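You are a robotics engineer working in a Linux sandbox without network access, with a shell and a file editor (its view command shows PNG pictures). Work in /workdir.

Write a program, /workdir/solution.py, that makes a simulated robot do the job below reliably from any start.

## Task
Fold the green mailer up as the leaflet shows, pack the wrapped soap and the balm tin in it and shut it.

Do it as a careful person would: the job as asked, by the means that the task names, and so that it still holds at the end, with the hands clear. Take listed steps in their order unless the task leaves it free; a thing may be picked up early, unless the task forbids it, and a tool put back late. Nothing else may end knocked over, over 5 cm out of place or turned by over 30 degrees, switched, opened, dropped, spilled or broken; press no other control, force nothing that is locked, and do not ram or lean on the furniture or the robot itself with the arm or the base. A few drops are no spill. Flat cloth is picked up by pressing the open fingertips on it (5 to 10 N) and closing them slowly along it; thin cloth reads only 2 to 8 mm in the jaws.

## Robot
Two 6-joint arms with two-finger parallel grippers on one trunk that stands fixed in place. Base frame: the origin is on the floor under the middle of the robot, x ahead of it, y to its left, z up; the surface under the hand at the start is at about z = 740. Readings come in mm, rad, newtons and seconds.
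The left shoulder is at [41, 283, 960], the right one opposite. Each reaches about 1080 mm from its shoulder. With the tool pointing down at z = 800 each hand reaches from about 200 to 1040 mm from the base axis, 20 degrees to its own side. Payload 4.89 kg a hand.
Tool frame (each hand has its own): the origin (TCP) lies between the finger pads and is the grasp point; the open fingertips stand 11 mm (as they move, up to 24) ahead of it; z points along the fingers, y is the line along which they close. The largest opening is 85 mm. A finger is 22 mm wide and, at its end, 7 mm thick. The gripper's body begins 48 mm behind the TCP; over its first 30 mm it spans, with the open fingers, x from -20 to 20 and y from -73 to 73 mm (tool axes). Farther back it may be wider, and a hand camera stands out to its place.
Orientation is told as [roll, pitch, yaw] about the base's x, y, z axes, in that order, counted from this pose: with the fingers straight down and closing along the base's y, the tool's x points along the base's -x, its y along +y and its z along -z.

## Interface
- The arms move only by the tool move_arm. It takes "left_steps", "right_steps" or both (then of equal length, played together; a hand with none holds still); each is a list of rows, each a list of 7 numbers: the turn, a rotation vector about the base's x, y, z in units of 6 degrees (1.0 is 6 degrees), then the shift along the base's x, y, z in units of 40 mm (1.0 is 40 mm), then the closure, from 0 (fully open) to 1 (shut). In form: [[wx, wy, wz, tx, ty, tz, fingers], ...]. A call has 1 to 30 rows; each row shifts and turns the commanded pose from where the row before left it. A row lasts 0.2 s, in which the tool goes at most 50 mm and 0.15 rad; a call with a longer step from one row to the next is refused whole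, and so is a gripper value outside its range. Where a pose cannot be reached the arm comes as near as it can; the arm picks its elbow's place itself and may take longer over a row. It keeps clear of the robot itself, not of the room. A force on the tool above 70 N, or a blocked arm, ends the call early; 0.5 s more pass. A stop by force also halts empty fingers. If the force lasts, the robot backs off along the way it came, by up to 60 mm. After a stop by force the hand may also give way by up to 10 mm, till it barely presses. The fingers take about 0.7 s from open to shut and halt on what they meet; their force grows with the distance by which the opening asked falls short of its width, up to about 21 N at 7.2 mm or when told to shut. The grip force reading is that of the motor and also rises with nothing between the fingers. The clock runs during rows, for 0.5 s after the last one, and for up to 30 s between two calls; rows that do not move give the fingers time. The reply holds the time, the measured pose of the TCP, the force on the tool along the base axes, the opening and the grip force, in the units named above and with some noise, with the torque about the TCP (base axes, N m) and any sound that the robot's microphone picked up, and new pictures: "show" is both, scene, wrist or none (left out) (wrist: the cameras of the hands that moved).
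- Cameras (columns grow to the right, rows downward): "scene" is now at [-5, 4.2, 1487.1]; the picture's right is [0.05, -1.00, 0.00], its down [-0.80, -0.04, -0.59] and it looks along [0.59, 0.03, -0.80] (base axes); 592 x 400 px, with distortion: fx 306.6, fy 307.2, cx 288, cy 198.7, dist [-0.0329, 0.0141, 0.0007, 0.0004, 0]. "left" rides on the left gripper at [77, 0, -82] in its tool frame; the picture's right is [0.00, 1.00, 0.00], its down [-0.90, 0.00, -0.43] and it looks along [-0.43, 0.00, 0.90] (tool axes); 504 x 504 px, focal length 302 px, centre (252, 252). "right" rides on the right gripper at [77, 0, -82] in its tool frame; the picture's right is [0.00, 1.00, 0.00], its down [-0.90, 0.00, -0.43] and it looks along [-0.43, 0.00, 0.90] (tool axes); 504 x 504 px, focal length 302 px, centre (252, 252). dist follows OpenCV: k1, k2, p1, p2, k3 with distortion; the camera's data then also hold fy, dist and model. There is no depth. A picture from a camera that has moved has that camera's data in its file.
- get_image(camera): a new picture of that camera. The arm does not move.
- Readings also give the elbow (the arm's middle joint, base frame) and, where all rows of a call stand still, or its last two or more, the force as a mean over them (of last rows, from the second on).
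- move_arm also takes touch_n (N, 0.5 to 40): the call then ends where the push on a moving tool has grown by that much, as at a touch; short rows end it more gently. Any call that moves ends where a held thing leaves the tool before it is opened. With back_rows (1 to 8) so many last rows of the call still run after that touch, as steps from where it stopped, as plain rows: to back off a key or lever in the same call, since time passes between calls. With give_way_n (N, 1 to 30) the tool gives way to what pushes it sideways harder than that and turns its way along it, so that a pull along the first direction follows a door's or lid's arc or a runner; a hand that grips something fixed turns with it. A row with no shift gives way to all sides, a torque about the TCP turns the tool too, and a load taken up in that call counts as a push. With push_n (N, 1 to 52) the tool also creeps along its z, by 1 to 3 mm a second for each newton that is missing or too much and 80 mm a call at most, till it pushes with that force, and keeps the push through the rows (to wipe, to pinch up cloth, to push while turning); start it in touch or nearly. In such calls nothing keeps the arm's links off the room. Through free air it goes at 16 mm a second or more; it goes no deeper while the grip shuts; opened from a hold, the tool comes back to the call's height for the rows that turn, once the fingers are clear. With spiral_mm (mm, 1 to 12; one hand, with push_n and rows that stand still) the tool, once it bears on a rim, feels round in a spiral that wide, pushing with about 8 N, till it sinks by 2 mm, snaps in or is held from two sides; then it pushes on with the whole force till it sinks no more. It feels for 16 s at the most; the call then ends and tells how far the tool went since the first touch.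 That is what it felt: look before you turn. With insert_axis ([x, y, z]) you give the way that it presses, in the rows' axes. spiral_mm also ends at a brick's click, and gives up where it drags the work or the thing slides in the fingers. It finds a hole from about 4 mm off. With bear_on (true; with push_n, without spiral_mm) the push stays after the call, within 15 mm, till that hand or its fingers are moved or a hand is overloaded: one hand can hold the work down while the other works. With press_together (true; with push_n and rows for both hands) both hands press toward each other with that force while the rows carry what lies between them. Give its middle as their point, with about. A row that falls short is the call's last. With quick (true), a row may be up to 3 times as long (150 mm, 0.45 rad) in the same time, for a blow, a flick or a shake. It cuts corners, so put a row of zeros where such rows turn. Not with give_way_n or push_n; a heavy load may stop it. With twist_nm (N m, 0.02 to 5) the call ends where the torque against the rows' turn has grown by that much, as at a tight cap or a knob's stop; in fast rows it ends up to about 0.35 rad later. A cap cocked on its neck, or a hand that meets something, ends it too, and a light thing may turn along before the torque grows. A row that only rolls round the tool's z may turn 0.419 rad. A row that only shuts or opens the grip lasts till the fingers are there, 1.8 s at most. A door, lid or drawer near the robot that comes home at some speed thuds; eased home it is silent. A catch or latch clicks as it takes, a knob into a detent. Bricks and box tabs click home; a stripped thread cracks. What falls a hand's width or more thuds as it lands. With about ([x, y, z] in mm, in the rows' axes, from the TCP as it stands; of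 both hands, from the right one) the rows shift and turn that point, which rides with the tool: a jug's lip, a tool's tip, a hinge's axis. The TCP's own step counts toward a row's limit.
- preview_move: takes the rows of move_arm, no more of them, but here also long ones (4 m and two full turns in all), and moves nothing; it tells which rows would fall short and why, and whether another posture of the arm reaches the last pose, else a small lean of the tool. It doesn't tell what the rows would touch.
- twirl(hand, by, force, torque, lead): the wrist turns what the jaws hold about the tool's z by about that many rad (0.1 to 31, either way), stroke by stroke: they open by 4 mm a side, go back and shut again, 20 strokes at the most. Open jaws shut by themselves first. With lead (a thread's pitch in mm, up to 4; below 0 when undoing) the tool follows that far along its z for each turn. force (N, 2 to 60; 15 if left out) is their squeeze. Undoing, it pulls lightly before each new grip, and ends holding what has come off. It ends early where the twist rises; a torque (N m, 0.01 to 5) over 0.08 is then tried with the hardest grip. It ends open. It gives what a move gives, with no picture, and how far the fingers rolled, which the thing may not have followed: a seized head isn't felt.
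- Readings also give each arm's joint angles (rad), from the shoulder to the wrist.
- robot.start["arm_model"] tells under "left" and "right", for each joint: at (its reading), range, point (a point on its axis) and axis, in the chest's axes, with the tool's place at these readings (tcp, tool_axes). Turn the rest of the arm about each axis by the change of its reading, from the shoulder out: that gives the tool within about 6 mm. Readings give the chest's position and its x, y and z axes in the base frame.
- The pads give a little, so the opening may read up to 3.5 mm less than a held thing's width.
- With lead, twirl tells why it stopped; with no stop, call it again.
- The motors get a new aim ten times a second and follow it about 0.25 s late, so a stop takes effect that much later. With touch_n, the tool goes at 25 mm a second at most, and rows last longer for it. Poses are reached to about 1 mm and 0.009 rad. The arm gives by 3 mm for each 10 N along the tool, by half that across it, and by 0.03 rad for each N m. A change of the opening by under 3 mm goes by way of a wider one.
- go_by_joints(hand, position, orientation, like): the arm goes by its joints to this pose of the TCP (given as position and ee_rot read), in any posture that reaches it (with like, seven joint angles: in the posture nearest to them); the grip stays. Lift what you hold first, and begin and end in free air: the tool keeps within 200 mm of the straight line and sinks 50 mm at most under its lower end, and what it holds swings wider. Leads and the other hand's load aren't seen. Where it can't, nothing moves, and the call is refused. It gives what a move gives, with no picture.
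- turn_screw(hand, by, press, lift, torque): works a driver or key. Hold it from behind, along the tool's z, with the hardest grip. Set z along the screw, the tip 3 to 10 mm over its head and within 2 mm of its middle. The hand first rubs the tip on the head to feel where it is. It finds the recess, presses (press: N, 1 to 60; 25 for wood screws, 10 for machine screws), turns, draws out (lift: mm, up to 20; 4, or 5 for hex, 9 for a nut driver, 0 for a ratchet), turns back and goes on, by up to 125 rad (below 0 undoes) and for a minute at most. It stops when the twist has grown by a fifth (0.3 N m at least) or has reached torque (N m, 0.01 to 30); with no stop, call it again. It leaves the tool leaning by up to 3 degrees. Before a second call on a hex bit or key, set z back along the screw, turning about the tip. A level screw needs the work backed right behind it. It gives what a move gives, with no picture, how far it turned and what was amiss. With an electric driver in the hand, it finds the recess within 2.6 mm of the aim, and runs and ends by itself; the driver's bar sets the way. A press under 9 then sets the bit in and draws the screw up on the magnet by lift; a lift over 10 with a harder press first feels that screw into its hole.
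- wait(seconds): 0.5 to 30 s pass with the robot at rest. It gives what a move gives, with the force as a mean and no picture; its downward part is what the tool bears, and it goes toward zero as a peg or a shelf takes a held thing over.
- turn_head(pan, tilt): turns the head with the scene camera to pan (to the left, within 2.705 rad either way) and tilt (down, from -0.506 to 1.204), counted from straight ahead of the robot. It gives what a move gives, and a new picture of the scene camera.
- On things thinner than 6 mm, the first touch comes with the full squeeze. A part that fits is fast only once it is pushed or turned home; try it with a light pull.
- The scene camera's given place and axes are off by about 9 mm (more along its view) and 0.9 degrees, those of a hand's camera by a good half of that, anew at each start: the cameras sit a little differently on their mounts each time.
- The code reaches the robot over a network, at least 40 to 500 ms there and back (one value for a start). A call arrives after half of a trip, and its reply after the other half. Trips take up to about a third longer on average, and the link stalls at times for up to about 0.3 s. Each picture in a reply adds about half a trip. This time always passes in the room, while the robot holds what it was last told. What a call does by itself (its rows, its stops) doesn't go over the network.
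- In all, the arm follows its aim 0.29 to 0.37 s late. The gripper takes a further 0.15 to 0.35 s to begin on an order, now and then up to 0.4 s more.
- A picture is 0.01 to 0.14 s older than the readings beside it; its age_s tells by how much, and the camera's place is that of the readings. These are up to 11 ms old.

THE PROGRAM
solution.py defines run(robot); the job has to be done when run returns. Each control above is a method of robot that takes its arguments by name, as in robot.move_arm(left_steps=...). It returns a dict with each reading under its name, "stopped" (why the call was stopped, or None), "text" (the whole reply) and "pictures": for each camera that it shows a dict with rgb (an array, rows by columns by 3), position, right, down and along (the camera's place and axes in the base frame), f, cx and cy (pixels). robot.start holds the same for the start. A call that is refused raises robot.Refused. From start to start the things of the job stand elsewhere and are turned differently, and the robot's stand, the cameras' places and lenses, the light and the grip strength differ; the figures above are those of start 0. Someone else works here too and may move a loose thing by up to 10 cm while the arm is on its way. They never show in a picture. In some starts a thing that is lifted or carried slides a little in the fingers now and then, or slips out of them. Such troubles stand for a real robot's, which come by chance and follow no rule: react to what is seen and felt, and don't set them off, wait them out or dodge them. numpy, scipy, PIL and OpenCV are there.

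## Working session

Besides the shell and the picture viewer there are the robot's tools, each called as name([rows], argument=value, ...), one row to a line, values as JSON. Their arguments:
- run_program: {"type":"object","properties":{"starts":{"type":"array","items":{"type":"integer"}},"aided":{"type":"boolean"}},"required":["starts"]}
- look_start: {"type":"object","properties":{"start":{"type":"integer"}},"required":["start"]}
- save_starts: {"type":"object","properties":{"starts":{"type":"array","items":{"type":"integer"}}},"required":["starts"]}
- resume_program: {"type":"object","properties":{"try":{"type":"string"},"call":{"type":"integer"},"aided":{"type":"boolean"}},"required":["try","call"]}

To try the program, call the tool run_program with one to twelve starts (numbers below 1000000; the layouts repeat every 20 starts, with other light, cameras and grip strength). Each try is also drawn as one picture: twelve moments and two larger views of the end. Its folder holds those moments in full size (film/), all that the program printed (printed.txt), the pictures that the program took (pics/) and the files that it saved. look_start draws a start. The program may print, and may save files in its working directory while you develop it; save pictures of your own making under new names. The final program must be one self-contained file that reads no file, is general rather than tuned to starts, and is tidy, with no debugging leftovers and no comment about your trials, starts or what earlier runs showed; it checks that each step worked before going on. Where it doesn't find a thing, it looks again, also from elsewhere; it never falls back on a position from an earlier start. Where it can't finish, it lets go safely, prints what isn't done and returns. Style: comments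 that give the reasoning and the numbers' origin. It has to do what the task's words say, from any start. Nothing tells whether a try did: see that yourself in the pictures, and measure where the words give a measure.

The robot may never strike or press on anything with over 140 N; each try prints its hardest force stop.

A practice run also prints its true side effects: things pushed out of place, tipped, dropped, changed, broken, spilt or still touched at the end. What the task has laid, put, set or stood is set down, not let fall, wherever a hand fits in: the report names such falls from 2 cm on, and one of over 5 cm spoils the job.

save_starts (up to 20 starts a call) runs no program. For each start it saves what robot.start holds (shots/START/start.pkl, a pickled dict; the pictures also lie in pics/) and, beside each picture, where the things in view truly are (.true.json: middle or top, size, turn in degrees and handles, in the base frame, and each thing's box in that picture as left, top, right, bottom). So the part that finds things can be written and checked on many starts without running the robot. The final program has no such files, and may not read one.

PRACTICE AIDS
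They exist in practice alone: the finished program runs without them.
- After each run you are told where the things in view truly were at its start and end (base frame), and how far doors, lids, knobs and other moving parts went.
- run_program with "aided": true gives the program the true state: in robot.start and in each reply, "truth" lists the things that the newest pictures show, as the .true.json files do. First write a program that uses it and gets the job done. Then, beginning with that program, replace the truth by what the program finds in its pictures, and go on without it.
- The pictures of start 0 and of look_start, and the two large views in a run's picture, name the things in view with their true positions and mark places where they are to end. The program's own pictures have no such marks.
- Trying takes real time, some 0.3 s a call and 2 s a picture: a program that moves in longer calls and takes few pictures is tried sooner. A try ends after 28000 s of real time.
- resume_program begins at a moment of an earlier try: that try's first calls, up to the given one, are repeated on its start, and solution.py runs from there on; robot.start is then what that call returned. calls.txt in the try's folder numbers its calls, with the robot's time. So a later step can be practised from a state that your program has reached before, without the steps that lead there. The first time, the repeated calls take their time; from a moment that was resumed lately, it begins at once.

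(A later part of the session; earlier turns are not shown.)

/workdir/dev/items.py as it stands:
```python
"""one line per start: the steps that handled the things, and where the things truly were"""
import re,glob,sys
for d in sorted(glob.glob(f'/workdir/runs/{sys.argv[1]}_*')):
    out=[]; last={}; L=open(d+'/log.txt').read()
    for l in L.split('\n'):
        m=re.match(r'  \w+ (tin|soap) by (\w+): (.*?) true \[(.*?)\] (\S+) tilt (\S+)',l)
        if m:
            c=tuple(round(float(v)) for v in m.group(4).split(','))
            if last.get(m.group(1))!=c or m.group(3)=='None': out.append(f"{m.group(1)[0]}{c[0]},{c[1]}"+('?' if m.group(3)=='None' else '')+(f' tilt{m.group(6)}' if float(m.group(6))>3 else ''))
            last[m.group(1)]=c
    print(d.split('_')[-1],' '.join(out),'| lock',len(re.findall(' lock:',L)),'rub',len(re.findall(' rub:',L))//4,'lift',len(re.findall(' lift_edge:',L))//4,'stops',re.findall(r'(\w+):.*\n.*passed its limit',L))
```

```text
truly, parts that move: green mailer left inner wall turns from 90 (shut) to 0 (open) degrees: 0 at the start, -0.1 to 129.6 on the way, 86.4 at the end; green mailer left wall top turns from 90 (shut) to 0 (open) degrees: 0 at the start, 0 to 95.1 on the way, 93 at the end; green mailer left outer wall turns from 90 (shut) to 0 (open) degrees: -0 at the start, -0.1 to 90.4 on the way, 89.6 at the end; green mailer left front ear turns from 90 (shut) to 0 (open) degrees: -0 at the start, -30.2 to 168.1 on the way, 89.5 at the end; green mailer left back ear turns from 90 (shut) to 0 (open) degrees: 0 at the start, -40.1 to 160.8 on the way, 89.6 at the end; green mailer right lid wing turns from 90 (shut) to 0 (open) degrees: 0 at the start, 0 to 169.4 on the way, 96.2 at the end; green mailer right back ear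 turns from 90 (shut) to 0 (open) degrees: 0 at the start, -40.1 to 163.2 on the way, 89.5 at the end; green mailer right inner wall turns from 90 (shut) to 0 (open) degrees: 0 at the start, 0 to 129.3 on the way, 87.5 at the end
The mailer is folded, packed and shut.

start 27: the program ran to its end; ended at 641 s after 321 calls; force stops 0; side effects: none; picture: runs/029_start27/film.png
truly, at the start (base frame, mm): green mailer middle [653.0, 157.0, 741.0], turned -131.0 degrees; wrapped soap middle [598.0, 389.0, 750.0], turned 39.0 degrees; green mailer inside top [656.0, 155.0, 742.0], turned -131.0 degrees; balm tin middle [569.0, -237.0, 749.0], turned -54.0 degrees; green mailer right inner wall middle [529.0, 12.0, 741.0], turned to 0.0 degrees (shut 90.0, open 0.0); green mailer right wall top middle [551.0, 38.0, 741.0], turned to 0.0 degrees (shut 90.0, open 0.0); green mailer right back ear middle [645.0, 15.0, 741.0], turned to 0.0 degrees (shut 90.0, open 0.0); green mailer right lid wing middle [717.0, -38.0, 741.0], turned to 0.0 degrees (shut 90.0, open 0.0); green mailer right outer wall middle [573.0, 64.0, 741.0], turned to -0.0 degrees (shut 90.0, open 0.0); green mailer left front ear middle [661.0, 299.0, 741.0], turned to -0.0 degrees (shut 90.0, open 0.0); green mailer front wall middle [587.0, 214.0, 741.0], turned to 0.0 degrees (shut 90.0, open 0.0); green mailer left outer wall middle [733.0, 251.0, 741.0], turned to -0.0 degrees (shut 90.0, open 0.0); green mailer left wall top middle [755.0, 277.0, 741.0], turned to 0.0 degrees (shut 90.0, open 0.0); green mailer left inner wall middle [777.0, 302.0, 741.0], turned to 0.0 degrees (shut 90.0, open 0.0); green mailer right front ear middle [514.0, 127.0, 741.0], turned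 to -0.0 degrees (shut 90.0, open 0.0); green mailer back wall middle [720.0, 100.0, 741.0], turned to -0.0 degrees (shut 90.0, open 0.0)
truly, at the end (base frame, mm): green mailer middle [526.0, -127.0, 741.0], turned -86.0 degrees; wrapped soap middle [528.0, -106.0, 752.0], turned 4.0 degrees; balm tin middle [552.0, -168.0, 751.0], turned -54.0 degrees; green mailer right wall top middle [531.0, -215.0, 805.0], turned to 85.4 degrees (shut 90.0, open 0.0); green mailer right outer wall middle [531.0, -218.0, 773.0], turned to 89.6 degrees (shut 90.0, open 0.0); green mailer right lid wing middle [533.0, -207.0, 781.0], turned to 94.3 degrees (shut 90.0, open 0.0); green mailer right inner wall middle [531.0, -213.0, 774.0], turned to 93.9 degrees (shut 90.0, open 0.0); green mailer right front ear middle [498.0, -217.0, 773.0], turned to 89.5 degrees (shut 90.0, open 0.0); green mailer lid middle [529.0, -127.0, 805.0], turned to 92.3 degrees (shut 90.0, open 0.0); green mailer back wall middle [582.0, -123.0, 773.0], turned to 88.1 degrees (shut 90.0, open 0.0); green mailer tuck flap middle [473.0, -130.0, 775.0], turned to 86.9 degrees (shut 90.0, open 0.0); green mailer front wall middle [468.0, -130.0, 773.0], turned to 86.5 degrees (shut 90.0, open 0.0); green mailer left wall top middle [520.0, -38.0, 805.0], turned to 90.6 degrees (shut 90.0, open 0.0)
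truly, parts that move: green mailer right inner wall turns from 90 (shut) to 0 (open) degrees: 0 at the start, 0 to 129 on the way, 93.9 at the end; green mailer right wall top turns from 90 (shut) to 0 (open) degrees: 0 at the start, 0 to 88.5 on the way, 85.4 at the end; green mailer right back ear turns from 90 (shut) to 0 (open) degrees: 0 at the start, -38.6 to 163.2 on the way, 89.8 at the end; green mailer right lid wing turns from 90 (shut) to 0 (open) degrees: 0 at the start, 0 to 166.4 on the way, 94.3 at the end; green mailer right outer wall turns from 90 (shut) to 0 (open) degrees: -0 at the start, -0.1 to 90.4 on the way, 89.6 at the end; green mailer left front ear turns from 90 (shut) to 0 (open) degrees: -0 at the start, -30.7 to 166.4 on the way, 89.5 at the end; green mailer front wall turns from 90 (shut) to 0 (open) degrees: 0 at the start, 0 to 154.5 on the way, 86.5 at the end; green mailer left outer wall turns from 90 (shut) to 0 (open) degrees: -0 at the start, -0.2 to 90.4 on the way, 89.6 at the end
The mailer is folded, packed and shut.

start 29: the program ran to its end; ended at 141 s after 76 calls; force stops 0; side effects: none; picture: runs/029_start29/film.png
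truly, at the start (base frame, mm): green mailer middle [588.0, 13.0, 741.0], turned -106.0 degrees; wrapped soap middle [618.0, 370.0, 750.0], turned -75.0 degrees; green mailer inside top [592.0, 12.0, 742.0], turned -106.0 degrees; balm tin middle [582.0, -242.0, 749.0], turned 21.0 degrees; green mailer right back ear middle [639.0, -120.0, 741.0], turned to 0.0 degrees (shut 90.0, open 0.0); green mailer right lid wing middle [726.0, -139.0, 741.0], turned to 0.0 degrees (shut 90.0, open 0.0); green mailer right inner wall middle [534.0, -170.0, 741.0], turned to 0.0 degrees (shut 90.0, open 0.0); green mailer right wall top middle [543.0, -138.0, 741.0], turned to 0.0 degrees (shut 90.0, open 0.0); green mailer right outer wall middle [553.0, -105.0, 741.0], turned to -0.0 degrees (shut 90.0, open 0.0); green mailer left inner wall middle [642.0, 196.0, 741.0], turned to 0.0 degrees (shut 90.0, open 0.0); green mailer left wall top middle [632.0, 164.0, 741.0], turned to 0.0 degrees (shut 90.0, open 0.0); green mailer left front ear middle [537.0, 146.0, 741.0], turned to -0.0 degrees (shut 90.0, open 0.0); green mailer back wall middle [672.0, -12.0, 741.0], turned to -0.0 degrees (shut 90.0, open 0.0); green mailer lid middle [756.0, -37.0, 741.0], turned to -0.0 degrees (shut 90.0, open 0.0); green mailer left outer wall middle [623.0, 131.0, 741.0], turned to -0.0 degrees (shut 90.0, open 0.0); green mailer right front ear middle [473.0, -71.0, 741.0], turned to -0.0 degrees (shut 90.0, open 0.0)
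truly, at the end (base frame, mm): green mailer middle [572.0, -70.0, 741.0], turned -106.0 degrees; wrapped soap middle [618.0, 370.0, 750.0], turned -75.0 degrees; green mailer inside top [576.0, -71.0, 742.0], turned -106.0 degrees; balm tin middle [752.0, -388.0, 749.0], turned 25.0 degrees; green mailer right inner wall middle [521.0, -254.0, 741.0], turned to 0.0 degrees (shut 90.0, open 0.0); green mailer right wall top middle [530.0, -221.0, 741.0], turned to 0.0 degrees (shut 90.0, open 0.0); green mailer left inner wall middle [623.0, 114.0, 741.0], turned to -0.2 degrees (shut 90.0, open 0.0); green mailer right back ear middle [625.0, -202.0, 741.0], turned to 0.1 degrees (shut 90.0, open 0.0); green mailer right outer wall middle [539.0, -188.0, 741.0], turned to -0.0 degrees (shut 90.0, open 0.0); green mailer left wall top middle [614.0, 82.0, 741.0], turned to -0.1 degrees (shut 90.0, open 0.0); green mailer right lid wing middle [713.0, -220.0, 741.0], turned to 0.0 degrees (shut 90.0, open 0.0); green mailer left front ear middle [519.0, 62.0, 741.0], turned to 0.0 degrees (shut 90.0, open 0.0); green mailer left outer wall middle [605.0, 49.0, 741.0], turned to 0.2 degrees (shut 90.0, open 0.0); green mailer right front ear middle [458.0, -156.0, 741.0], turned to 0.0 degrees (shut 90.0, open 0.0)
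truly, parts that move: green mailer right back ear turns from 90 (shut) to 0 (open) degrees: 0 at the start, 0 to 0.1 on the way, 0.1 at the end; green mailer right lid wing turns from 90 (shut) to 0 (open) degrees: 0 at the start, 0 to 0 on the way, 0 at the end; green mailer right inner wall turns from 90 (shut) to 0 (open) degrees: 0 at the start, 0 to 0 on the way, 0 at the end; green mailer right wall top turns from 90 (shut) to 0 (open) degrees: 0 at the start, 0 to 0 on the way, 0 at the end; green mailer right outer wall turns from 90 (shut) to 0 (open) degrees: -0 at the start, -0 to -0 on the way, -0 at the end; green mailer left inner wall turns from 90 (shut) to 0 (open) degrees: 0 at the start, -0.2 to 0 on the way, -0.2 at the end; green mailer left wall top turns from 90 (shut) to 0 (open) degrees: 0 at the start, -0.1 to 0 on the way, -0.1 at the end; green mailer left front ear turns from 90 (shut) to 0 (open) degrees: -0 at the start, -0 to -0 on the way, 0 at the end
Stopped, as the wrapped soap was not found.  Not done: lay it ready, raise the front and back wall, turn in the ears, fold and lock the side walls, pack the tin and the soap, fold the wings, shut the lid.

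start 30: the program ran to its end; ended at 628 s after 305 calls; force stops 0; side effects: none; picture: runs/029_start30/film.png
truly, at the start (base frame, mm): green mailer middle [473.0, -90.0, 741.0], turned -75.0 degrees; wrapped soap middle [512.0, 346.0, 750.0], turned 94.0 degrees; green mailer inside top [477.0, -89.0, 742.0], turned -75.0 degrees; balm tin middle [527.0, -398.0, 749.0], turned -146.0 degrees; green mailer right inner wall middle [523.0, -274.0, 741.0], turned to 0.0 degrees (shut 90.0, open 0.0); green mailer right wall top middle [514.0, -242.0, 741.0], turned to 0.0 degrees (shut 90.0, open 0.0); green mailer right outer wall middle [505.0, -209.0, 741.0], turned to -0.0 degrees (shut 90.0, open 0.0); green mailer left lid wing middle [615.0, 59.0, 741.0], turned to 0.0 degrees (shut 90.0, open 0.0); green mailer right front ear middle [419.0, -222.0, 741.0], turned to -0.0 degrees (shut 90.0, open 0.0); green mailer left back ear middle [527.0, 42.0, 741.0], turned to 0.0 degrees (shut 90.0, open 0.0); green mailer right back ear middle [586.0, -177.0, 741.0], turned to 0.0 degrees (shut 90.0, open 0.0); green mailer left inner wall middle [423.0, 94.0, 741.0], turned to 0.0 degrees (shut 90.0, open 0.0); green mailer left wall top middle [432.0, 62.0, 741.0], turned to 0.0 degrees (shut 90.0, open 0.0); leaflet middle [805.0, 392.0, 873.0], turned -92.0 degrees; green mailer left outer wall middle [441.0, 29.0, 741.0], turned to -0.0 degrees (shut 90.0, open 0.0); green mailer lid middle [642.0, -44.0, 741.0], turned to -0.0 degrees (shut 90.0, open 0.0)
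truly, at the end (base frame, mm): green mailer middle [526.0, -126.0, 741.0], turned -91.0 degrees; wrapped soap middle [526.0, -109.0, 752.0], turned 179.0 degrees; balm tin middle [550.0, -170.0, 751.0], turned -146.0 degrees; green mailer right wall top middle [524.0, -215.0, 805.0], turned to 92.2 degrees (shut 90.0, open 0.0); leaflet middle [805.0, 392.0, 873.0], turned -92.0 degrees; green mailer right back ear middle [557.0, -215.0, 773.0], turned to 89.5 degrees (shut 90.0, open 0.0); green mailer right outer wall middle [524.0, -217.0, 773.0], turned to 89.6 degrees (shut 90.0, open 0.0); green mailer right lid wing middle [528.0, -206.0, 781.0], turned to 95.5 degrees (shut 90.0, open 0.0); green mailer right inner wall middle [524.0, -212.0, 773.0], turned to 87.1 degrees (shut 90.0, open 0.0); green mailer right front ear middle [491.0, -214.0, 773.0], turned to 89.5 degrees (shut 90.0, open 0.0); green mailer lid middle [530.0, -126.0, 805.0], turned to 93.2 degrees (shut 90.0, open 0.0); green mailer back wall middle [584.0, -127.0, 773.0], turned to 87.2 degrees (shut 90.0, open 0.0); green mailer tuck flap middle [474.0, -125.0, 775.0], turned to 85.9 degrees (shut 90.0, open 0.0); green mailer front wall middle [468.0, -125.0, 773.0], turned to 86.5 degrees (shut 90.0, open 0.0); green mailer left wall top middle [528.0, -37.0, 805.0], turned to 86.8 degrees (shut 90.0, open 0.0)
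truly, parts that move: green mailer right inner wall turns from 90 (shut) to 0 (open) degrees: 0 at the start, 0 to 129.9 on the way, 87.1 at the end; green mailer right wall top turns from 90 (shut) to 0 (open) degrees: 0 at the start, 0 to 94.4 on the way, 92.2 at the end; green mailer right outer wall turns from 90 (shut) to 0 (open) degrees: -0 at the start, -0 to 90.5 on the way, 89.6 at the end; green mailer left lid wing turns from 90 (shut) to 0 (open) degrees: 0 at the start, 0 to 171.8 on the way, 97.9 at the end; green mailer right front ear turns from 90 (shut) to 0 (open) degrees: -0 at the start, -29.2 to 164.3 on the way, 89.5 at the end; green mailer left back ear turns from 90 (shut) to 0 (open) degrees: 0 at the start, -40.9 to 163.5 on the way, 89.6 at the end; green mailer right back ear turns from 90 (shut) to 0 (open) degrees: 0 at the start, -40.9 to 161.7 on the way, 89.5 at the end; green mailer left inner wall turns from 90 (shut) to 0 (open) degrees: 0 at the start, 0 to 128.7 on the way, 92.5 at the end
The mailer is folded, packed and shut.

start 31: the program ran to its end; ended at 699 s after 313 calls; force stops 0; side effects: none; picture: runs/029_start31/film.png
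truly, at the start (base frame, mm): green mailer middle [556.0, -95.0, 741.0], turned -80.0 degrees; wrapped soap middle [473.0, 327.0, 750.0], turned 80.0 degrees; green mailer inside top [560.0, -94.0, 742.0], turned -80.0 degrees; balm tin middle [388.0, -345.0, 749.0], turned 124.0 degrees; green mailer right inner wall middle [588.0, -283.0, 741.0], turned to 0.0 degrees (shut 90.0, open 0.0); green mailer right wall top middle [582.0, -250.0, 741.0], turned to 0.0 degrees (shut 90.0, open 0.0); green mailer right outer wall middle [576.0, -216.0, 741.0], turned to -0.0 degrees (shut 90.0, open 0.0); green mailer right front ear middle [490.0, -221.0, 741.0], turned to -0.0 degrees (shut 90.0, open 0.0); green mailer right back ear middle [660.0, -192.0, 741.0], turned to 0.0 degrees (shut 90.0, open 0.0); green mailer left back ear middle [622.0, 31.0, 741.0], turned to 0.0 degrees (shut 90.0, open 0.0); green mailer left inner wall middle [524.0, 93.0, 741.0], turned to 0.0 degrees (shut 90.0, open 0.0); green mailer left wall top middle [529.0, 60.0, 741.0], turned to 0.0 degrees (shut 90.0, open 0.0); green mailer left outer wall middle [535.0, 26.0, 741.0], turned to -0.0 degrees (shut 90.0, open 0.0); green mailer left lid wing middle [711.0, 40.0, 741.0], turned to 0.0 degrees (shut 90.0, open 0.0); green mailer right lid wing middle [747.0, -171.0, 741.0], turned to 0.0 degrees (shut 90.0, open 0.0); green mailer front wall middle [469.0, -110.0, 741.0], turned to 0.0 degrees (shut 90.0, open 0.0)
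truly, at the end (base frame, mm): green mailer middle [534.0, -126.0, 741.0], turned -91.0 degrees; wrapped soap middle [536.0, -108.0, 752.0], turned 179.0 degrees; balm tin middle [558.0, -168.0, 751.0], turned 125.0 degrees; green mailer right wall top middle [533.0, -215.0, 805.0], turned to 92.9 degrees (shut 90.0, open 0.0); leaflet middle [810.0, 332.0, 873.0], turned -105.0 degrees; green mailer right outer wall middle [533.0, -217.0, 773.0], turned to 89.6 degrees (shut 90.0, open 0.0); green mailer right lid wing middle [535.0, -206.0, 780.0], turned to 95.6 degrees (shut 90.0, open 0.0); green mailer right back ear middle [565.0, -215.0, 772.0], turned to 89.5 degrees (shut 90.0, open 0.0); green mailer right inner wall middle [533.0, -212.0, 773.0], turned to 86.4 degrees (shut 90.0, open 0.0); green mailer right front ear middle [500.0, -214.0, 773.0], turned to 89.5 degrees (shut 90.0, open 0.0); green mailer lid middle [537.0, -126.0, 804.0], turned to 91.8 degrees (shut 90.0, open 0.0); green mailer back wall middle [591.0, -127.0, 773.0], turned to 89.0 degrees (shut 90.0, open 0.0); green mailer tuck flap middle [481.0, -125.0, 774.0], turned to 87.5 degrees (shut 90.0, open 0.0); green mailer front wall middle [477.0, -125.0, 773.0], turned to 86.7 degrees (shut 90.0, open 0.0); green mailer left wall top middle [536.0, -37.0, 805.0], turned to 93.4 degrees (shut 90.0, open 0.0)
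truly, parts that move: green mailer right inner wall turns from 90 (shut) to 0 (open) degrees: 0 at the start, 0 to 128.5 on the way, 86.4 at the end; green mailer right wall top turns from 90 (shut) to 0 (open) degrees: 0 at the start, -0.1 to 95.1 on the way, 92.9 at the end; green mailer right outer wall turns from 90 (shut) to 0 (open) degrees: -0 at the start, -0.1 to 90.5 on the way, 89.6 at the end; green mailer right front ear turns from 90 (shut) to 0 (open) degrees: -0 at the start, -28.3 to 165.2 on the way, 89.5 at the end; green mailer right back ear turns from 90 (shut) to 0 (open) degrees: 0 at the start, -41.1 to 159.1 on the way, 89.5 at the end; green mailer left back ear turns from 90 (shut) to 0 (open) degrees: 0 at the start, -41.1 to 164.1 on the way, 89.5 at the end; green mailer left inner wall turns from 90 (shut) to 0 (open) degrees: 0 at the start, 0 to 129.4 on the way, 85.9 at the end; green mailer left wall top turns from 90 (shut) to 0 (open) degrees: 0 at the start, 0 to 95.5 on the way, 93.4 at the end
The mailer is folded, packed and shut.

start 34: the program ran to its end; ended at 664 s after 327 calls; force stops 0; side effects: none; picture: runs/029_start34/film.png
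truly, at the start (base frame, mm): green mailer middle [584.0, -52.0, 741.0], turned 23.0 degrees; wrapped soap middle [499.0, 351.0, 750.0], turned 61.0 degrees; green mailer inside top [583.0, -48.0, 742.0], turned 23.0 degrees; balm tin middle [753.0, -228.0, 749.0], turned -87.0 degrees; green mailer tuck flap middle [485.0, 187.0, 741.0], turned to -0.0 degrees (shut 90.0, open 0.0); green mailer lid middle [517.0, 109.0, 741.0], turned to -0.0 degrees (shut 90.0, open 0.0); green mailer right lid wing middle [615.0, 151.0, 741.0], turned to 0.0 degrees (shut 90.0, open 0.0); green mailer front wall middle [618.0, -133.0, 741.0], turned to 0.0 degrees (shut 90.0, open 0.0); green mailer left lid wing middle [418.0, 69.0, 741.0], turned to 0.0 degrees (shut 90.0, open 0.0); green mailer back wall middle [551.0, 29.0, 741.0], turned to -0.0 degrees (shut 90.0, open 0.0); green mailer right front ear middle [722.0, -88.0, 741.0], turned to -0.0 degrees (shut 90.0, open 0.0); green mailer right back ear middle [656.0, 71.0, 741.0], turned to 0.0 degrees (shut 90.0, open 0.0); green mailer left front ear middle [513.0, -175.0, 741.0], turned to -0.0 degrees (shut 90.0, open 0.0); green mailer left back ear middle [447.0, -16.0, 741.0], turned to 0.0 degrees (shut 90.0, open 0.0); green mailer right outer wall middle [698.0, -5.0, 741.0], turned to -0.0 degrees (shut 90.0, open 0.0); green mailer right wall top middle [730.0, 9.0, 741.0], turned to 0.0 degrees (shut 90.0, open 0.0)
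truly, at the end (base frame, mm): green mailer middle [535.0, -130.0, 741.0], turned -85.0 degrees; wrapped soap middle [534.0, -113.0, 752.0], turned -175.0 degrees; balm tin middle [563.0, -178.0, 751.0], turned -82.0 degrees; green mailer right wall top middle [544.0, -218.0, 805.0], turned to 92.7 degrees (shut 90.0, open 0.0); green mailer right outer wall middle [544.0, -221.0, 773.0], turned to 89.6 degrees (shut 90.0, open 0.0); green mailer right lid wing middle [546.0, -209.0, 780.0], turned to 96.9 degrees (shut 90.0, open 0.0); green mailer right inner wall middle [543.0, -216.0, 773.0], turned to 86.8 degrees (shut 90.0, open 0.0); green mailer right front ear middle [511.0, -221.0, 773.0], turned to 89.5 degrees (shut 90.0, open 0.0); green mailer right back ear middle [576.0, -215.0, 772.0], turned to 89.5 degrees (shut 90.0, open 0.0); leaflet middle [859.0, 355.0, 873.0], turned -75.0 degrees; green mailer lid middle [539.0, -130.0, 804.0], turned to 93.8 degrees (shut 90.0, open 0.0); green mailer tuck flap middle [483.0, -135.0, 774.0], turned to 85.4 degrees (shut 90.0, open 0.0); green mailer front wall middle [478.0, -135.0, 773.0], turned to 86.7 degrees (shut 90.0, open 0.0); green mailer back wall middle [593.0, -125.0, 773.0], turned to 87.5 degrees (shut 90.0, open 0.0); green mailer left wall top middle [527.0, -42.0, 805.0], turned to 94.1 degrees (shut 90.0, open 0.0)
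truly, parts that move: green mailer tuck flap turns from 90 (shut) to 0 (open) degrees: -0 at the start, -0 to 106.7 on the way, 85.4 at the end; green mailer lid turns from 90 (shut) to 0 (open) degrees: -0 at the start, -6 to 93.8 on the way, 93.8 at the end; green mailer right lid wing turns from 90 (shut) to 0 (open) degrees: 0 at the start, 0 to 171.1 on the way, 96.9 at the end; green mailer front wall turns from 90 (shut) to 0 (open) degrees: 0 at the start, 0 to 154.8 on the way, 86.7 at the end; green mailer left lid wing turns from 90 (shut) to 0 (open) degrees: 0 at the start, 0 to 172 on the way, 98.1 at the end; green mailer back wall turns from 90 (shut) to 0 (open) degrees: -0 at the start, -0.1 to 157.2 on the way, 87.5 at the end; green mailer right front ear turns from 90 (shut) to 0 (open) degrees: -0 at the start, -31.5 to 165 on the way, 89.5 at the end; green mailer right back ear turns from 90 (shut) to 0 (open) degrees: 0 at the start, -41.6 to 164 on the way, 89.5 at the end
The mailer is folded, packed and shut.

start 35: the program ran to its end; ended at 673 s after 316 calls; force stops 0; side effects: none; picture: runs/029_start35/film.png
truly, at the start (base frame, mm): green mailer middle [572.0, 152.0, 741.0], turned 171.0 degrees; wrapped soap middle [540.0, 345.0, 750.0], turned 174.0 degrees; green mailer inside top [571.0, 148.0, 742.0], turned 171.0 degrees; balm tin middle [516.0, -283.0, 749.0], turned 145.0 degrees; green mailer tuck flap middle [531.0, -104.0, 741.0], turned to -0.0 degrees (shut 90.0, open 0.0); leaflet middle [883.0, 413.0, 873.0], turned -93.0 degrees; green mailer lid middle [544.0, -21.0, 741.0], turned to -0.0 degrees (shut 90.0, open 0.0); green mailer left lid wing middle [649.0, -39.0, 741.0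], turned to 0.0 degrees (shut 90.0, open 0.0); green mailer right lid wing middle [439.0, -5.0, 741.0], turned to 0.0 degrees (shut 90.0, open 0.0); green mailer left front ear middle [697.0, 219.0, 741.0], turned to -0.0 degrees (shut 90.0, open 0.0); green mailer front wall middle [586.0, 238.0, 741.0], turned to 0.0 degrees (shut 90.0, open 0.0); green mailer back wall middle [558.0, 65.0, 741.0], turned to -0.0 degrees (shut 90.0, open 0.0); green mailer left back ear middle [670.0, 48.0, 741.0], turned to 0.0 degrees (shut 90.0, open 0.0); green mailer right back ear middle [446.0, 84.0, 741.0], turned to 0.0 degrees (shut 90.0, open 0.0); green mailer right front ear middle [474.0, 255.0, 741.0], turned to -0.0 degrees (shut 90.0, open 0.0); green mailer left outer wall middle [693.0, 132.0, 741.0], turned to -0.0 degrees (shut 90.0, open 0.0)
truly, at the end (base frame, mm): green mailer middle [511.0, -132.0, 741.0], turned -90.0 degrees; wrapped soap middle [514.0, -114.0, 752.0], turned 180.0 degrees; balm tin middle [534.0, -176.0, 751.0], turned 143.0 degrees; green mailer right wall top middle [511.0, -221.0, 805.0], turned to 86.5 degrees (shut 90.0, open 0.0); green mailer right back ear middle [544.0, -221.0, 773.0], turned to 89.5 degrees (shut 90.0, open 0.0); green mailer right outer wall middle [511.0, -223.0, 773.0], turned to 89.6 degrees (shut 90.0, open 0.0); green mailer right lid wing middle [515.0, -212.0, 780.0], turned to 96.2 degrees (shut 90.0, open 0.0); green mailer right inner wall middle [511.0, -218.0, 774.0], turned to 92.8 degrees (shut 90.0, open 0.0); green mailer right front ear middle [478.0, -221.0, 773.0], turned to 89.5 degrees (shut 90.0, open 0.0); green mailer lid middle [515.0, -132.0, 804.0], turned to 94.0 degrees (shut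 90.0, open 0.0); leaflet middle [883.0, 413.0, 873.0], turned -93.0 degrees; green mailer back wall middle [568.0, -132.0, 773.0], turned to 86.8 degrees (shut 90.0, open 0.0); green mailer tuck flap middle [459.0, -133.0, 775.0], turned to 85.1 degrees (shut 90.0, open 0.0); green mailer front wall middle [453.0, -133.0, 773.0], turned to 87.3 degrees (shut 90.0, open 0.0); green mailer left wall top middle [510.0, -44.0, 805.0], turned to 94.0 degrees (shut 90.0, open 0.0)
truly, parts that move: green mailer tuck flap turns from 90 (shut) to 0 (open) degrees: -0 at the start, -0 to 104.8 on the way, 85.1 at the end; green mailer lid turns from 90 (shut) to 0 (open) degrees: -0 at the start, -7 to 94 on the way, 94 at the end; green mailer left lid wing turns from 90 (shut) to 0 (open) degrees: 0 at the start, 0 to 172 on the way, 97 at the end; green mailer right lid wing turns from 90 (shut) to 0 (open) degrees: 0 at the start, 0 to 169.1 on the way, 96.2 at the end; green mailer left front ear turns from 90 (shut) to 0 (open) degrees: -0 at the start, -33.9 to 164.8 on the way, 89.5 at the end; green mailer front wall turns from 90 (shut) to 0 (open) degrees: 0 at the start, 0 to 155.4 on the way, 87.3 at the end; green mailer back wall turns from 90 (shut) to 0 (open) degrees: -0 at the start, -0.1 to 155.1 on the way, 86.8 at the end; green mailer left back ear turns from 90 (shut) to 0 (open) degrees: 0 at the start, -34.3 to 162.1 on the way, 89.7 at the end
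The mailer is folded, packed and shut.

start 36: the program ran to its end; ended at 686 s after 326 calls; force stops 0; side effects: none; picture: runs/029_start36/film.png
truly, at the start (base frame, mm): green mailer middle [563.0, 19.0, 741.0], turned 157.0 degrees; wrapped soap middle [469.0, 270.0, 750.0], turned -118.0 degrees; green mailer inside top [561.0, 15.0, 742.0], turned 157.0 degrees; balm tin middle [709.0, -375.0, 749.0], turned -162.0 degrees; leaflet middle [839.0, 398.0, 873.0], turned -93.0 degrees; green mailer front wall middle [598.0, 99.0, 741.0], turned to 0.0 degrees (shut 90.0, open 0.0); green mailer right front ear middle [493.0, 143.0, 741.0], turned to -0.0 degrees (shut 90.0, open 0.0); green mailer left lid wing middle [591.0, -185.0, 741.0], turned to 0.0 degrees (shut 90.0, open 0.0); green mailer left back ear middle [633.0, -106.0, 741.0], turned to 0.0 degrees (shut 90.0, open 0.0); green mailer left front ear middle [701.0, 53.0, 741.0], turned to -0.0 degrees (shut 90.0, open 0.0); green mailer left inner wall middle [738.0, -57.0, 741.0], turned to 0.0 degrees (shut 90.0, open 0.0); green mailer lid middle [494.0, -142.0, 741.0], turned to -0.0 degrees (shut 90.0, open 0.0); green mailer left wall top middle [707.0, -44.0, 741.0], turned to 0.0 degrees (shut 90.0, open 0.0); green mailer tuck flap middle [460.0, -219.0, 741.0], turned to -0.0 degrees (shut 90.0, open 0.0); green mailer left outer wall middle [676.0, -30.0, 741.0], turned to -0.0 degrees (shut 90.0, open 0.0); green mailer right outer wall middle [450.0, 67.0, 741.0], turned to -0.0 degrees (shut 90.0, open 0.0)
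truly, at the end (base frame, mm): green mailer middle [536.0, -117.0, 741.0], turned -90.0 degrees; wrapped soap middle [537.0, -98.0, 752.0], turned 1.0 degrees; balm tin middle [559.0, -163.0, 751.0], turned -163.0 degrees; green mailer right wall top middle [536.0, -206.0, 805.0], turned to 85.9 degrees (shut 90.0, open 0.0); green mailer right lid wing middle [539.0, -197.0, 784.0], turned to 97.6 degrees (shut 90.0, open 0.0); green mailer right outer wall middle [536.0, -208.0, 773.0], turned to 89.6 degrees (shut 90.0, open 0.0); green mailer right back ear middle [569.0, -206.0, 773.0], turned to 89.5 degrees (shut 90.0, open 0.0); green mailer right inner wall middle [536.0, -203.0, 774.0], turned to 93.5 degrees (shut 90.0, open 0.0); green mailer right front ear middle [503.0, -206.0, 773.0], turned to 89.5 degrees (shut 90.0, open 0.0); leaflet middle [839.0, 398.0, 873.0], turned -93.0 degrees; green mailer lid middle [540.0, -117.0, 808.0], turned to 89.7 degrees (shut 90.0, open 0.0); green mailer tuck flap middle [483.0, -118.0, 783.0], turned to 88.7 degrees (shut 90.0, open 0.0); green mailer back wall middle [593.0, -117.0, 773.0], turned to 86.9 degrees (shut 90.0, open 0.0); green mailer front wall middle [478.0, -118.0, 773.0], turned to 86.3 degrees (shut 90.0, open 0.0); green mailer left wall top middle [535.0, -28.0, 805.0], turned to 93.7 degrees (shut 90.0, open 0.0); green mailer left outer wall middle [535.0, -26.0, 773.0], turned to 89.6 degrees (shut 90.0, open 0.0)
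truly, parts that move: green mailer front wall turns from 90 (shut) to 0 (open) degrees: 0 at the start, 0 to 153.9 on the way, 86.3 at the end; green mailer right front ear turns from 90 (shut) to 0 (open) degrees: -0 at the start, -28.9 to 164.3 on the way, 89.5 at the end; green mailer left lid wing turns from 90 (shut) to 0 (open) degrees: 0 at the start, 0 to 172 on the way, 97.2 at the end; green mailer left back ear turns from 90 (shut) to 0 (open) degrees: 0 at the start, -42.2 to 162.5 on the way, 89.5 at the end; green mailer left front ear turns from 90 (shut) to 0 (open) degrees: -0 at the start, -28.9 to 163 on the way, 89.5 at the end; green mailer left inner wall turns from 90 (shut) to 0 (open) degrees: 0 at the start, 0 to 129 on the way, 85.7 at the end; green mailer lid turns from 90 (shut) to 0 (open) degrees: -0 at the start, -8.8 to 90 on the way, 89.7 at the end; green mailer left wall top turns from 90 (shut) to 0 (open) degrees: 0 at the start, 0 to 95.6 on the way, 93.7 at the end
The mailer is folded, packed and shut.

start 37: the program ran to its end; ended at 634 s after 318 calls; force stops 0; side effects: none; picture: runs/029_start37/film.png
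truly, at the start (base frame, mm): green mailer middle [533.0, 85.0, 741.0], turned -104.0 degrees; wrapped soap middle [609.0, 376.0, 750.0], turned 128.0 degrees; green mailer inside top [537.0, 84.0, 742.0], turned -104.0 degrees; balm tin middle [676.0, -230.0, 749.0], turned 102.0 degrees; green mailer left inner wall middle [580.0, 270.0, 741.0], turned to 0.0 degrees (shut 90.0, open 0.0); green mailer left wall top middle [572.0, 237.0, 741.0], turned to 0.0 degrees (shut 90.0, open 0.0); green mailer left outer wall middle [564.0, 204.0, 741.0], turned to -0.0 degrees (shut 90.0, open 0.0); green mailer right inner wall middle [487.0, -101.0, 741.0], turned to 0.0 degrees (shut 90.0, open 0.0); green mailer right back ear middle [589.0, -46.0, 741.0], turned to 0.0 degrees (shut 90.0, open 0.0); green mailer left back ear middle [645.0, 173.0, 741.0], turned to 0.0 degrees (shut 90.0, open 0.0); green mailer right wall top middle [495.0, -68.0, 741.0], turned to 0.0 degrees (shut 90.0, open 0.0); green mailer right lid wing middle [678.0, -62.0, 741.0], turned to 0.0 degrees (shut 90.0, open 0.0); green mailer left front ear middle [477.0, 216.0, 741.0], turned to -0.0 degrees (shut 90.0, open 0.0); green mailer right outer wall middle [503.0, -35.0, 741.0], turned to -0.0 degrees (shut 90.0, open 0.0); green mailer left lid wing middle [730.0, 145.0, 741.0], turned to 0.0 degrees (shut 90.0, open 0.0); green mailer right front ear middle [422.0, -4.0, 741.0], turned to -0.0 degrees (shut 90.0, open 0.0)
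truly, at the end (base frame, mm): green mailer middle [530.0, -126.0, 741.0], turned -88.0 degrees; wrapped soap middle [532.0, -107.0, 752.0], turned -178.0 degrees; balm tin middle [557.0, -169.0, 751.0], turned 110.0 degrees; green mailer right wall top middle [533.0, -215.0, 805.0], turned to 94.1 degrees (shut 90.0, open 0.0); green mailer right outer wall middle [533.0, -217.0, 773.0], turned to 89.6 degrees (shut 90.0, open 0.0); green mailer right lid wing middle [533.0, -206.0, 781.0], turned to 96.3 degrees (shut 90.0, open 0.0); green mailer right inner wall middle [532.0, -212.0, 773.0], turned to 85.2 degrees (shut 90.0, open 0.0); green mailer right front ear middle [500.0, -216.0, 773.0], turned to 89.5 degrees (shut 90.0, open 0.0); green mailer lid middle [532.0, -126.0, 805.0], turned to 91.0 degrees (shut 90.0, open 0.0); green mailer back wall middle [586.0, -124.0, 773.0], turned to 89.1 degrees (shut 90.0, open 0.0); green mailer tuck flap middle [476.0, -128.0, 776.0], turned to 88.2 degrees (shut 90.0, open 0.0); green mailer front wall middle [472.0, -128.0, 773.0], turned to 86.6 degrees (shut 90.0, open 0.0); green mailer left wall top middle [527.0, -38.0, 805.0], turned to 91.9 degrees (shut 90.0, open 0.0); leaflet middle [919.0, 448.0, 873.0], turned -87.0 degrees
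truly, parts that move: green mailer left inner wall turns from 90 (shut) to 0 (open) degrees: 0 at the start, 0 to 128.6 on the way, 87.5 at the end; green mailer left wall top turns from 90 (shut) to 0 (open) degrees: 0 at the start, 0 to 93.9 on the way, 91.9 at the end; green mailer left outer wall turns from 90 (shut) to 0 (open) degrees: -0 at the start, -1.8 to 90.4 on the way, 89.6 at the end; green mailer right inner wall turns from 90 (shut) to 0 (open) degrees: 0 at the start, -0.1 to 127.1 on the way, 85.2 at the end; green mailer right back ear turns from 90 (shut) to 0 (open) degrees: 0 at the start, -42.5 to 161.5 on the way, 89.6 at the end; green mailer left back ear turns from 90 (shut) to 0 (open) degrees: 0 at the start, -42.5 to 162.8 on the way, 89.5 at the end; green mailer right wall top turns from 90 (shut) to 0 (open) degrees: 0 at the start, 0 to 96.2 on the way, 94.1 at the end; green mailer right lid wing turns from 90 (shut) to 0 (open) degrees: 0 at the start, 0 to 169.9 on the way, 96.3 at the end
The mailer is folded, packed and shut.

start 66: the program ran to its end; ended at 700 s after 333 calls; force stops 0; side effects: none; picture: runs/029_start66/film.png
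truly, at the start (base frame, mm): green mailer middle [522.0, -26.0, 741.0], turned -82.0 degrees; wrapped soap middle [431.0, 236.0, 750.0], turned -143.0 degrees; green mailer inside top [526.0, -26.0, 742.0], turned -82.0 degrees; balm tin middle [432.0, -361.0, 749.0], turned -90.0 degrees; green mailer left back ear middle [591.0, 98.0, 741.0], turned to 0.0 degrees (shut 90.0, open 0.0); green mailer left wall top middle [500.0, 130.0, 741.0], turned to 0.0 degrees (shut 90.0, open 0.0); green mailer left lid wing middle [681.0, 104.0, 741.0], turned to 0.0 degrees (shut 90.0, open 0.0); green mailer left outer wall middle [505.0, 96.0, 741.0], turned to -0.0 degrees (shut 90.0, open 0.0); green mailer left inner wall middle [495.0, 163.0, 741.0], turned to 0.0 degrees (shut 90.0, open 0.0); green mailer back wall middle [609.0, -14.0, 741.0], turned to -0.0 degrees (shut 90.0, open 0.0); green mailer lid middle [695.0, -2.0, 741.0], turned to -0.0 degrees (shut 90.0, open 0.0); green mailer left front ear middle [420.0, 74.0, 741.0], turned to -0.0 degrees (shut 90.0, open 0.0); green mailer right inner wall middle [548.0, -215.0, 741.0], turned to 0.0 degrees (shut 90.0, open 0.0); leaflet middle [795.0, 360.0, 873.0], turned -108.0 degrees; green mailer tuck flap middle [778.0, 10.0, 741.0], turned to -0.0 degrees (shut 90.0, open 0.0); green mailer right wall top middle [544.0, -182.0, 741.0], turned to 0.0 degrees (shut 90.0, open 0.0)
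truly, at the end (base frame, mm): green mailer middle [531.0, -122.0, 741.0], turned -93.0 degrees; wrapped soap middle [533.0, -102.0, 752.0], turned 177.0 degrees; balm tin middle [551.0, -165.0, 751.0], turned -94.0 degrees; green mailer right wall top middle [527.0, -211.0, 805.0], turned to 85.1 degrees (shut 90.0, open 0.0); leaflet middle [795.0, 360.0, 873.0], turned -108.0 degrees; green mailer right outer wall middle [526.0, -213.0, 773.0], turned to 89.6 degrees (shut 90.0, open 0.0); green mailer right lid wing middle [529.0, -202.0, 779.0], turned to 97.3 degrees (shut 90.0, open 0.0); green mailer right inner wall middle [527.0, -208.0, 774.0], turned to 94.2 degrees (shut 90.0, open 0.0); green mailer right front ear middle [494.0, -209.0, 773.0], turned to 89.5 degrees (shut 90.0, open 0.0); green mailer lid middle [533.0, -122.0, 803.0], turned to 92.7 degrees (shut 90.0, open 0.0); green mailer back wall middle [587.0, -125.0, 773.0], turned to 88.9 degrees (shut 90.0, open 0.0); green mailer tuck flap middle [477.0, -120.0, 773.0], turned to 86.6 degrees (shut 90.0, open 0.0); green mailer front wall middle [473.0, -120.0, 773.0], turned to 87.2 degrees (shut 90.0, open 0.0); green mailer left wall top middle [535.0, -34.0, 805.0], turned to 86.8 degrees (shut 90.0, open 0.0); green mailer left outer wall middle [535.0, -31.0, 773.0], turned to 89.6 degrees (shut 90.0, open 0.0)
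truly, parts that move: green mailer left back ear turns from 90 (shut) to 0 (open) degrees: 0 at the start, -42 to 161.8 on the way, 89.5 at the end; green mailer left wall top turns from 90 (shut) to 0 (open) degrees: 0 at the start, -0.2 to 89.1 on the way, 86.8 at the end; green mailer left lid wing turns from 90 (shut) to 0 (open) degrees: 0 at the start, 0 to 172 on the way, 98.4 at the end; green mailer left outer wall turns from 90 (shut) to 0 (open) degrees: -0 at the start, -0.2 to 90.4 on the way, 89.6 at the end; green mailer left inner wall turns from 90 (shut) to 0 (open) degrees: 0 at the start, -0.1 to 131.9 on the way, 92.5 at the end; green mailer back wall turns from 90 (shut) to 0 (open) degrees: -0 at the start, -0 to 157.3 on the way, 88.9 at the end; green mailer lid turns from 90 (shut) to 0 (open) degrees: -0 at the start, -6.7 to 92.8 on the way, 92.7 at the end; green mailer left front ear turns from 90 (shut) to 0 (open) degrees: -0 at the start, -32.1 to 164.3 on the way, 89.5 at the end
The mailer is folded, packed and shut.
```

```bash
cd /workdir; cp -r dev/src dev/src_029; python3 dev/items.py 029
```

```text
start20 t525,-326 s428,369 t520,-525 t555,-144 t557,-166 s492,366 s533,-105 | lock 9 rub 6 lift 4 stops []
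start21 t519,-487 s516,253 t516,-564 t551,-206 t556,-230 s526,-169 | lock 8 rub 4 lift 4 stops []
start27 t569,-237 s598,389 t718,-408 t548,-144 t552,-167 s629,444 s527,-106 | lock 7 rub 3 lift 4 stops []
start29 t582,-242 s618,370? t495,-254 t752,-388 s618,370? s618,370? s618,370? s618,370? s618,370? | lock 0 rub 1 lift 0 stops []
start30 t527,-398 s512,346 t525,-525 t549,-146 t551,-170 s526,-109 | lock 8 rub 2 lift 4 stops []
start31 t388,-345 s473,327 t452,-524 t557,-144 t557,-167 s535,-106 | lock 10 rub 3 lift 4 stops []
start33 t529,-277 s525,337 t717,-417 t540,-159 t546,-183 s516,-123 | lock 8 rub 4 lift 4 stops []
start34 t753,-228 s499,351 t770,-387 t559,-149 t563,-177 s533,-113 | lock 8 rub 5 lift 4 stops []
start35 t516,-283 s540,345 t514,-524 t532,-151 t533,-177 s512,-114 | lock 7 rub 4 lift 4 stops []
start36 t709,-375 s469,270 t730,-409 t556,-135 t558,-160 s536,-95 | lock 9 rub 5 lift 4 stops []
start37 t676,-230 s609,376 t718,-388 t553,-146 t557,-169 s532,-108 | lock 8 rub 4 lift 4 stops []
start66 t432,-361 s431,236 t464,-317 t453,-524 s454,268 t549,-142 t552,-165 s532,-104 | lock 6 rub 4 lift 4 stops []
```

```bash
cd /workdir
grep -n 'soap by' runs/029_start29/log.txt | cut -c1-110; grep -n 'soap by' runs/028_start3/log.txt | cut -c1-110 | tail -6; ls runs/029_start29/pics | grep png | tr '\n' ' '; grep 'tuck_lid' runs/029_start36/log.txt runs/029_start66/log.txt | cut -c1-120; grep FIT runs/029_start36/log.txt | tail -3
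python3 - <<'EOF'
import cv2,glob,numpy as np
P=sorted(glob.glob('/workdir/runs/029_start29/pics/*scene.png'))
ims=[cv2.imread(p) for p in (P[2],P[-11],P[-8],P[-5])]
cv2.imwrite('/tmp/a.png',np.vstack([np.hstack(ims[:2]),np.hstack(ims[2:])]))
EOF
```

```text
18:  wrapped soap by scene: None true [618.0, 370.0, 750.0] -75.0 tilt 0
20:  wrapped soap by scene: [616. 369. 106.] true [618.0, 370.0, 750.0] -75.0 tilt 0
43:  wrapped soap by scene: None true [618.0, 370.0, 750.0] -75.0 tilt 0
45:  wrapped soap by scene: [616.  368.5 105. ] true [618.0, 370.0, 750.0] -75.0 tilt 0
53:  wrapped soap by scene: None true [618.0, 370.0, 750.0] -75.0 tilt 0
55:  wrapped soap by scene: None true [618.0, 370.0, 750.0] -75.0 tilt 0
57:  wrapped soap by scene: None true [618.0, 370.0, 750.0] -75.0 tilt 0
59:  wrapped soap by scene: None true [618.0, 370.0, 750.0] -75.0 tilt 0
242:  wrapped soap by left: [488. 267. 180.] true [488.0, 268.0, 750.0] -180.0 tilt 0
254:  wrapped soap by left: None true [543.0, 133.0, 750.0] -177.0 tilt 0
257:  wrapped soap by left: None true [543.0, 133.0, 750.0] -177.0 tilt 0
260:  wrapped soap by scene: [540.5 132.5   3. ] true [543.0, 133.0, 750.0] -177.0 tilt 0
262:  wrapped soap by left: [542.5 132.    3. ] true [543.0, 133.0, 750.0] -177.0 tilt 0
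276:  wrapped soap by left: [ 579.7 -116.7    2. ] true [580.0, -117.0, 752.0] -177.0 tilt 0
000_left.png 000_right.png 000_scene.png 002_scene.png 003_scene.png 005_left.png 008_left.png 010_left.png 014_right.png 017_right.png 019_right.png 026_scene.png 027_scene.png 029_scene.png 030_scene.png 031_scene.png 033_right.png 042_right.png 045_right.png 057_scene.png 058_scene.png 060_scene.png 061_scene.png 062_scene.png 070_scene.png 071_scene.png 073_scene.png 074_scene.png 075_scene.png 077_scene.png 078_scene.png 079_scene.png 081_scene.png 082_scene.png 083_scene.png runs/029_start36/log.txt:#314 t653 tuck_lid: Lf[2,-3,12] L=-1
runs/029_start36/log.txt:#315 t659 tuck_lid: Lf[-1,-2,12] Rf[1,0,2] L=66 T=102
runs/029_start36/log.txt:#316 t666 tuck_lid: Lf[-1,0,11] Rf[1,1,7] L=90 T=88 lw=101
runs/029_start36/log.txt:#317 t669 tuck_lid: Lf[-3,-1,11] 
runs/029_start66/log.txt:#321 t667 tuck_lid: Lf[0,-1,11] 
runs/029_start66/log.txt:#322 t673 tuck_lid: Lf[0,-2,11] Rf[0,-1,2] L=60 T=106
runs/029_start66/log.txt:#323 t680 tuck_lid: Lf[0,-1,11] L=93 T=87
runs/029_start66/log.txt:#324 t683 tuck_lid: Lf[-1,0,11] 
  FIT40 n=344 moved[-0.3,-0.1;0.1] err[-0.3,1.2,-0.5] T=88 lw=95(101) L=88 0.5s
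  FIT41 n=343 moved[-0.2,0.0;0.0] err[-0.1,1.1,-0.5] rfe=85(90) 0.4s
  FIT42 n=450 moved[0.2,-0.1;-0.0] err[-0.3,1.3,-0.5]  0.5s
```

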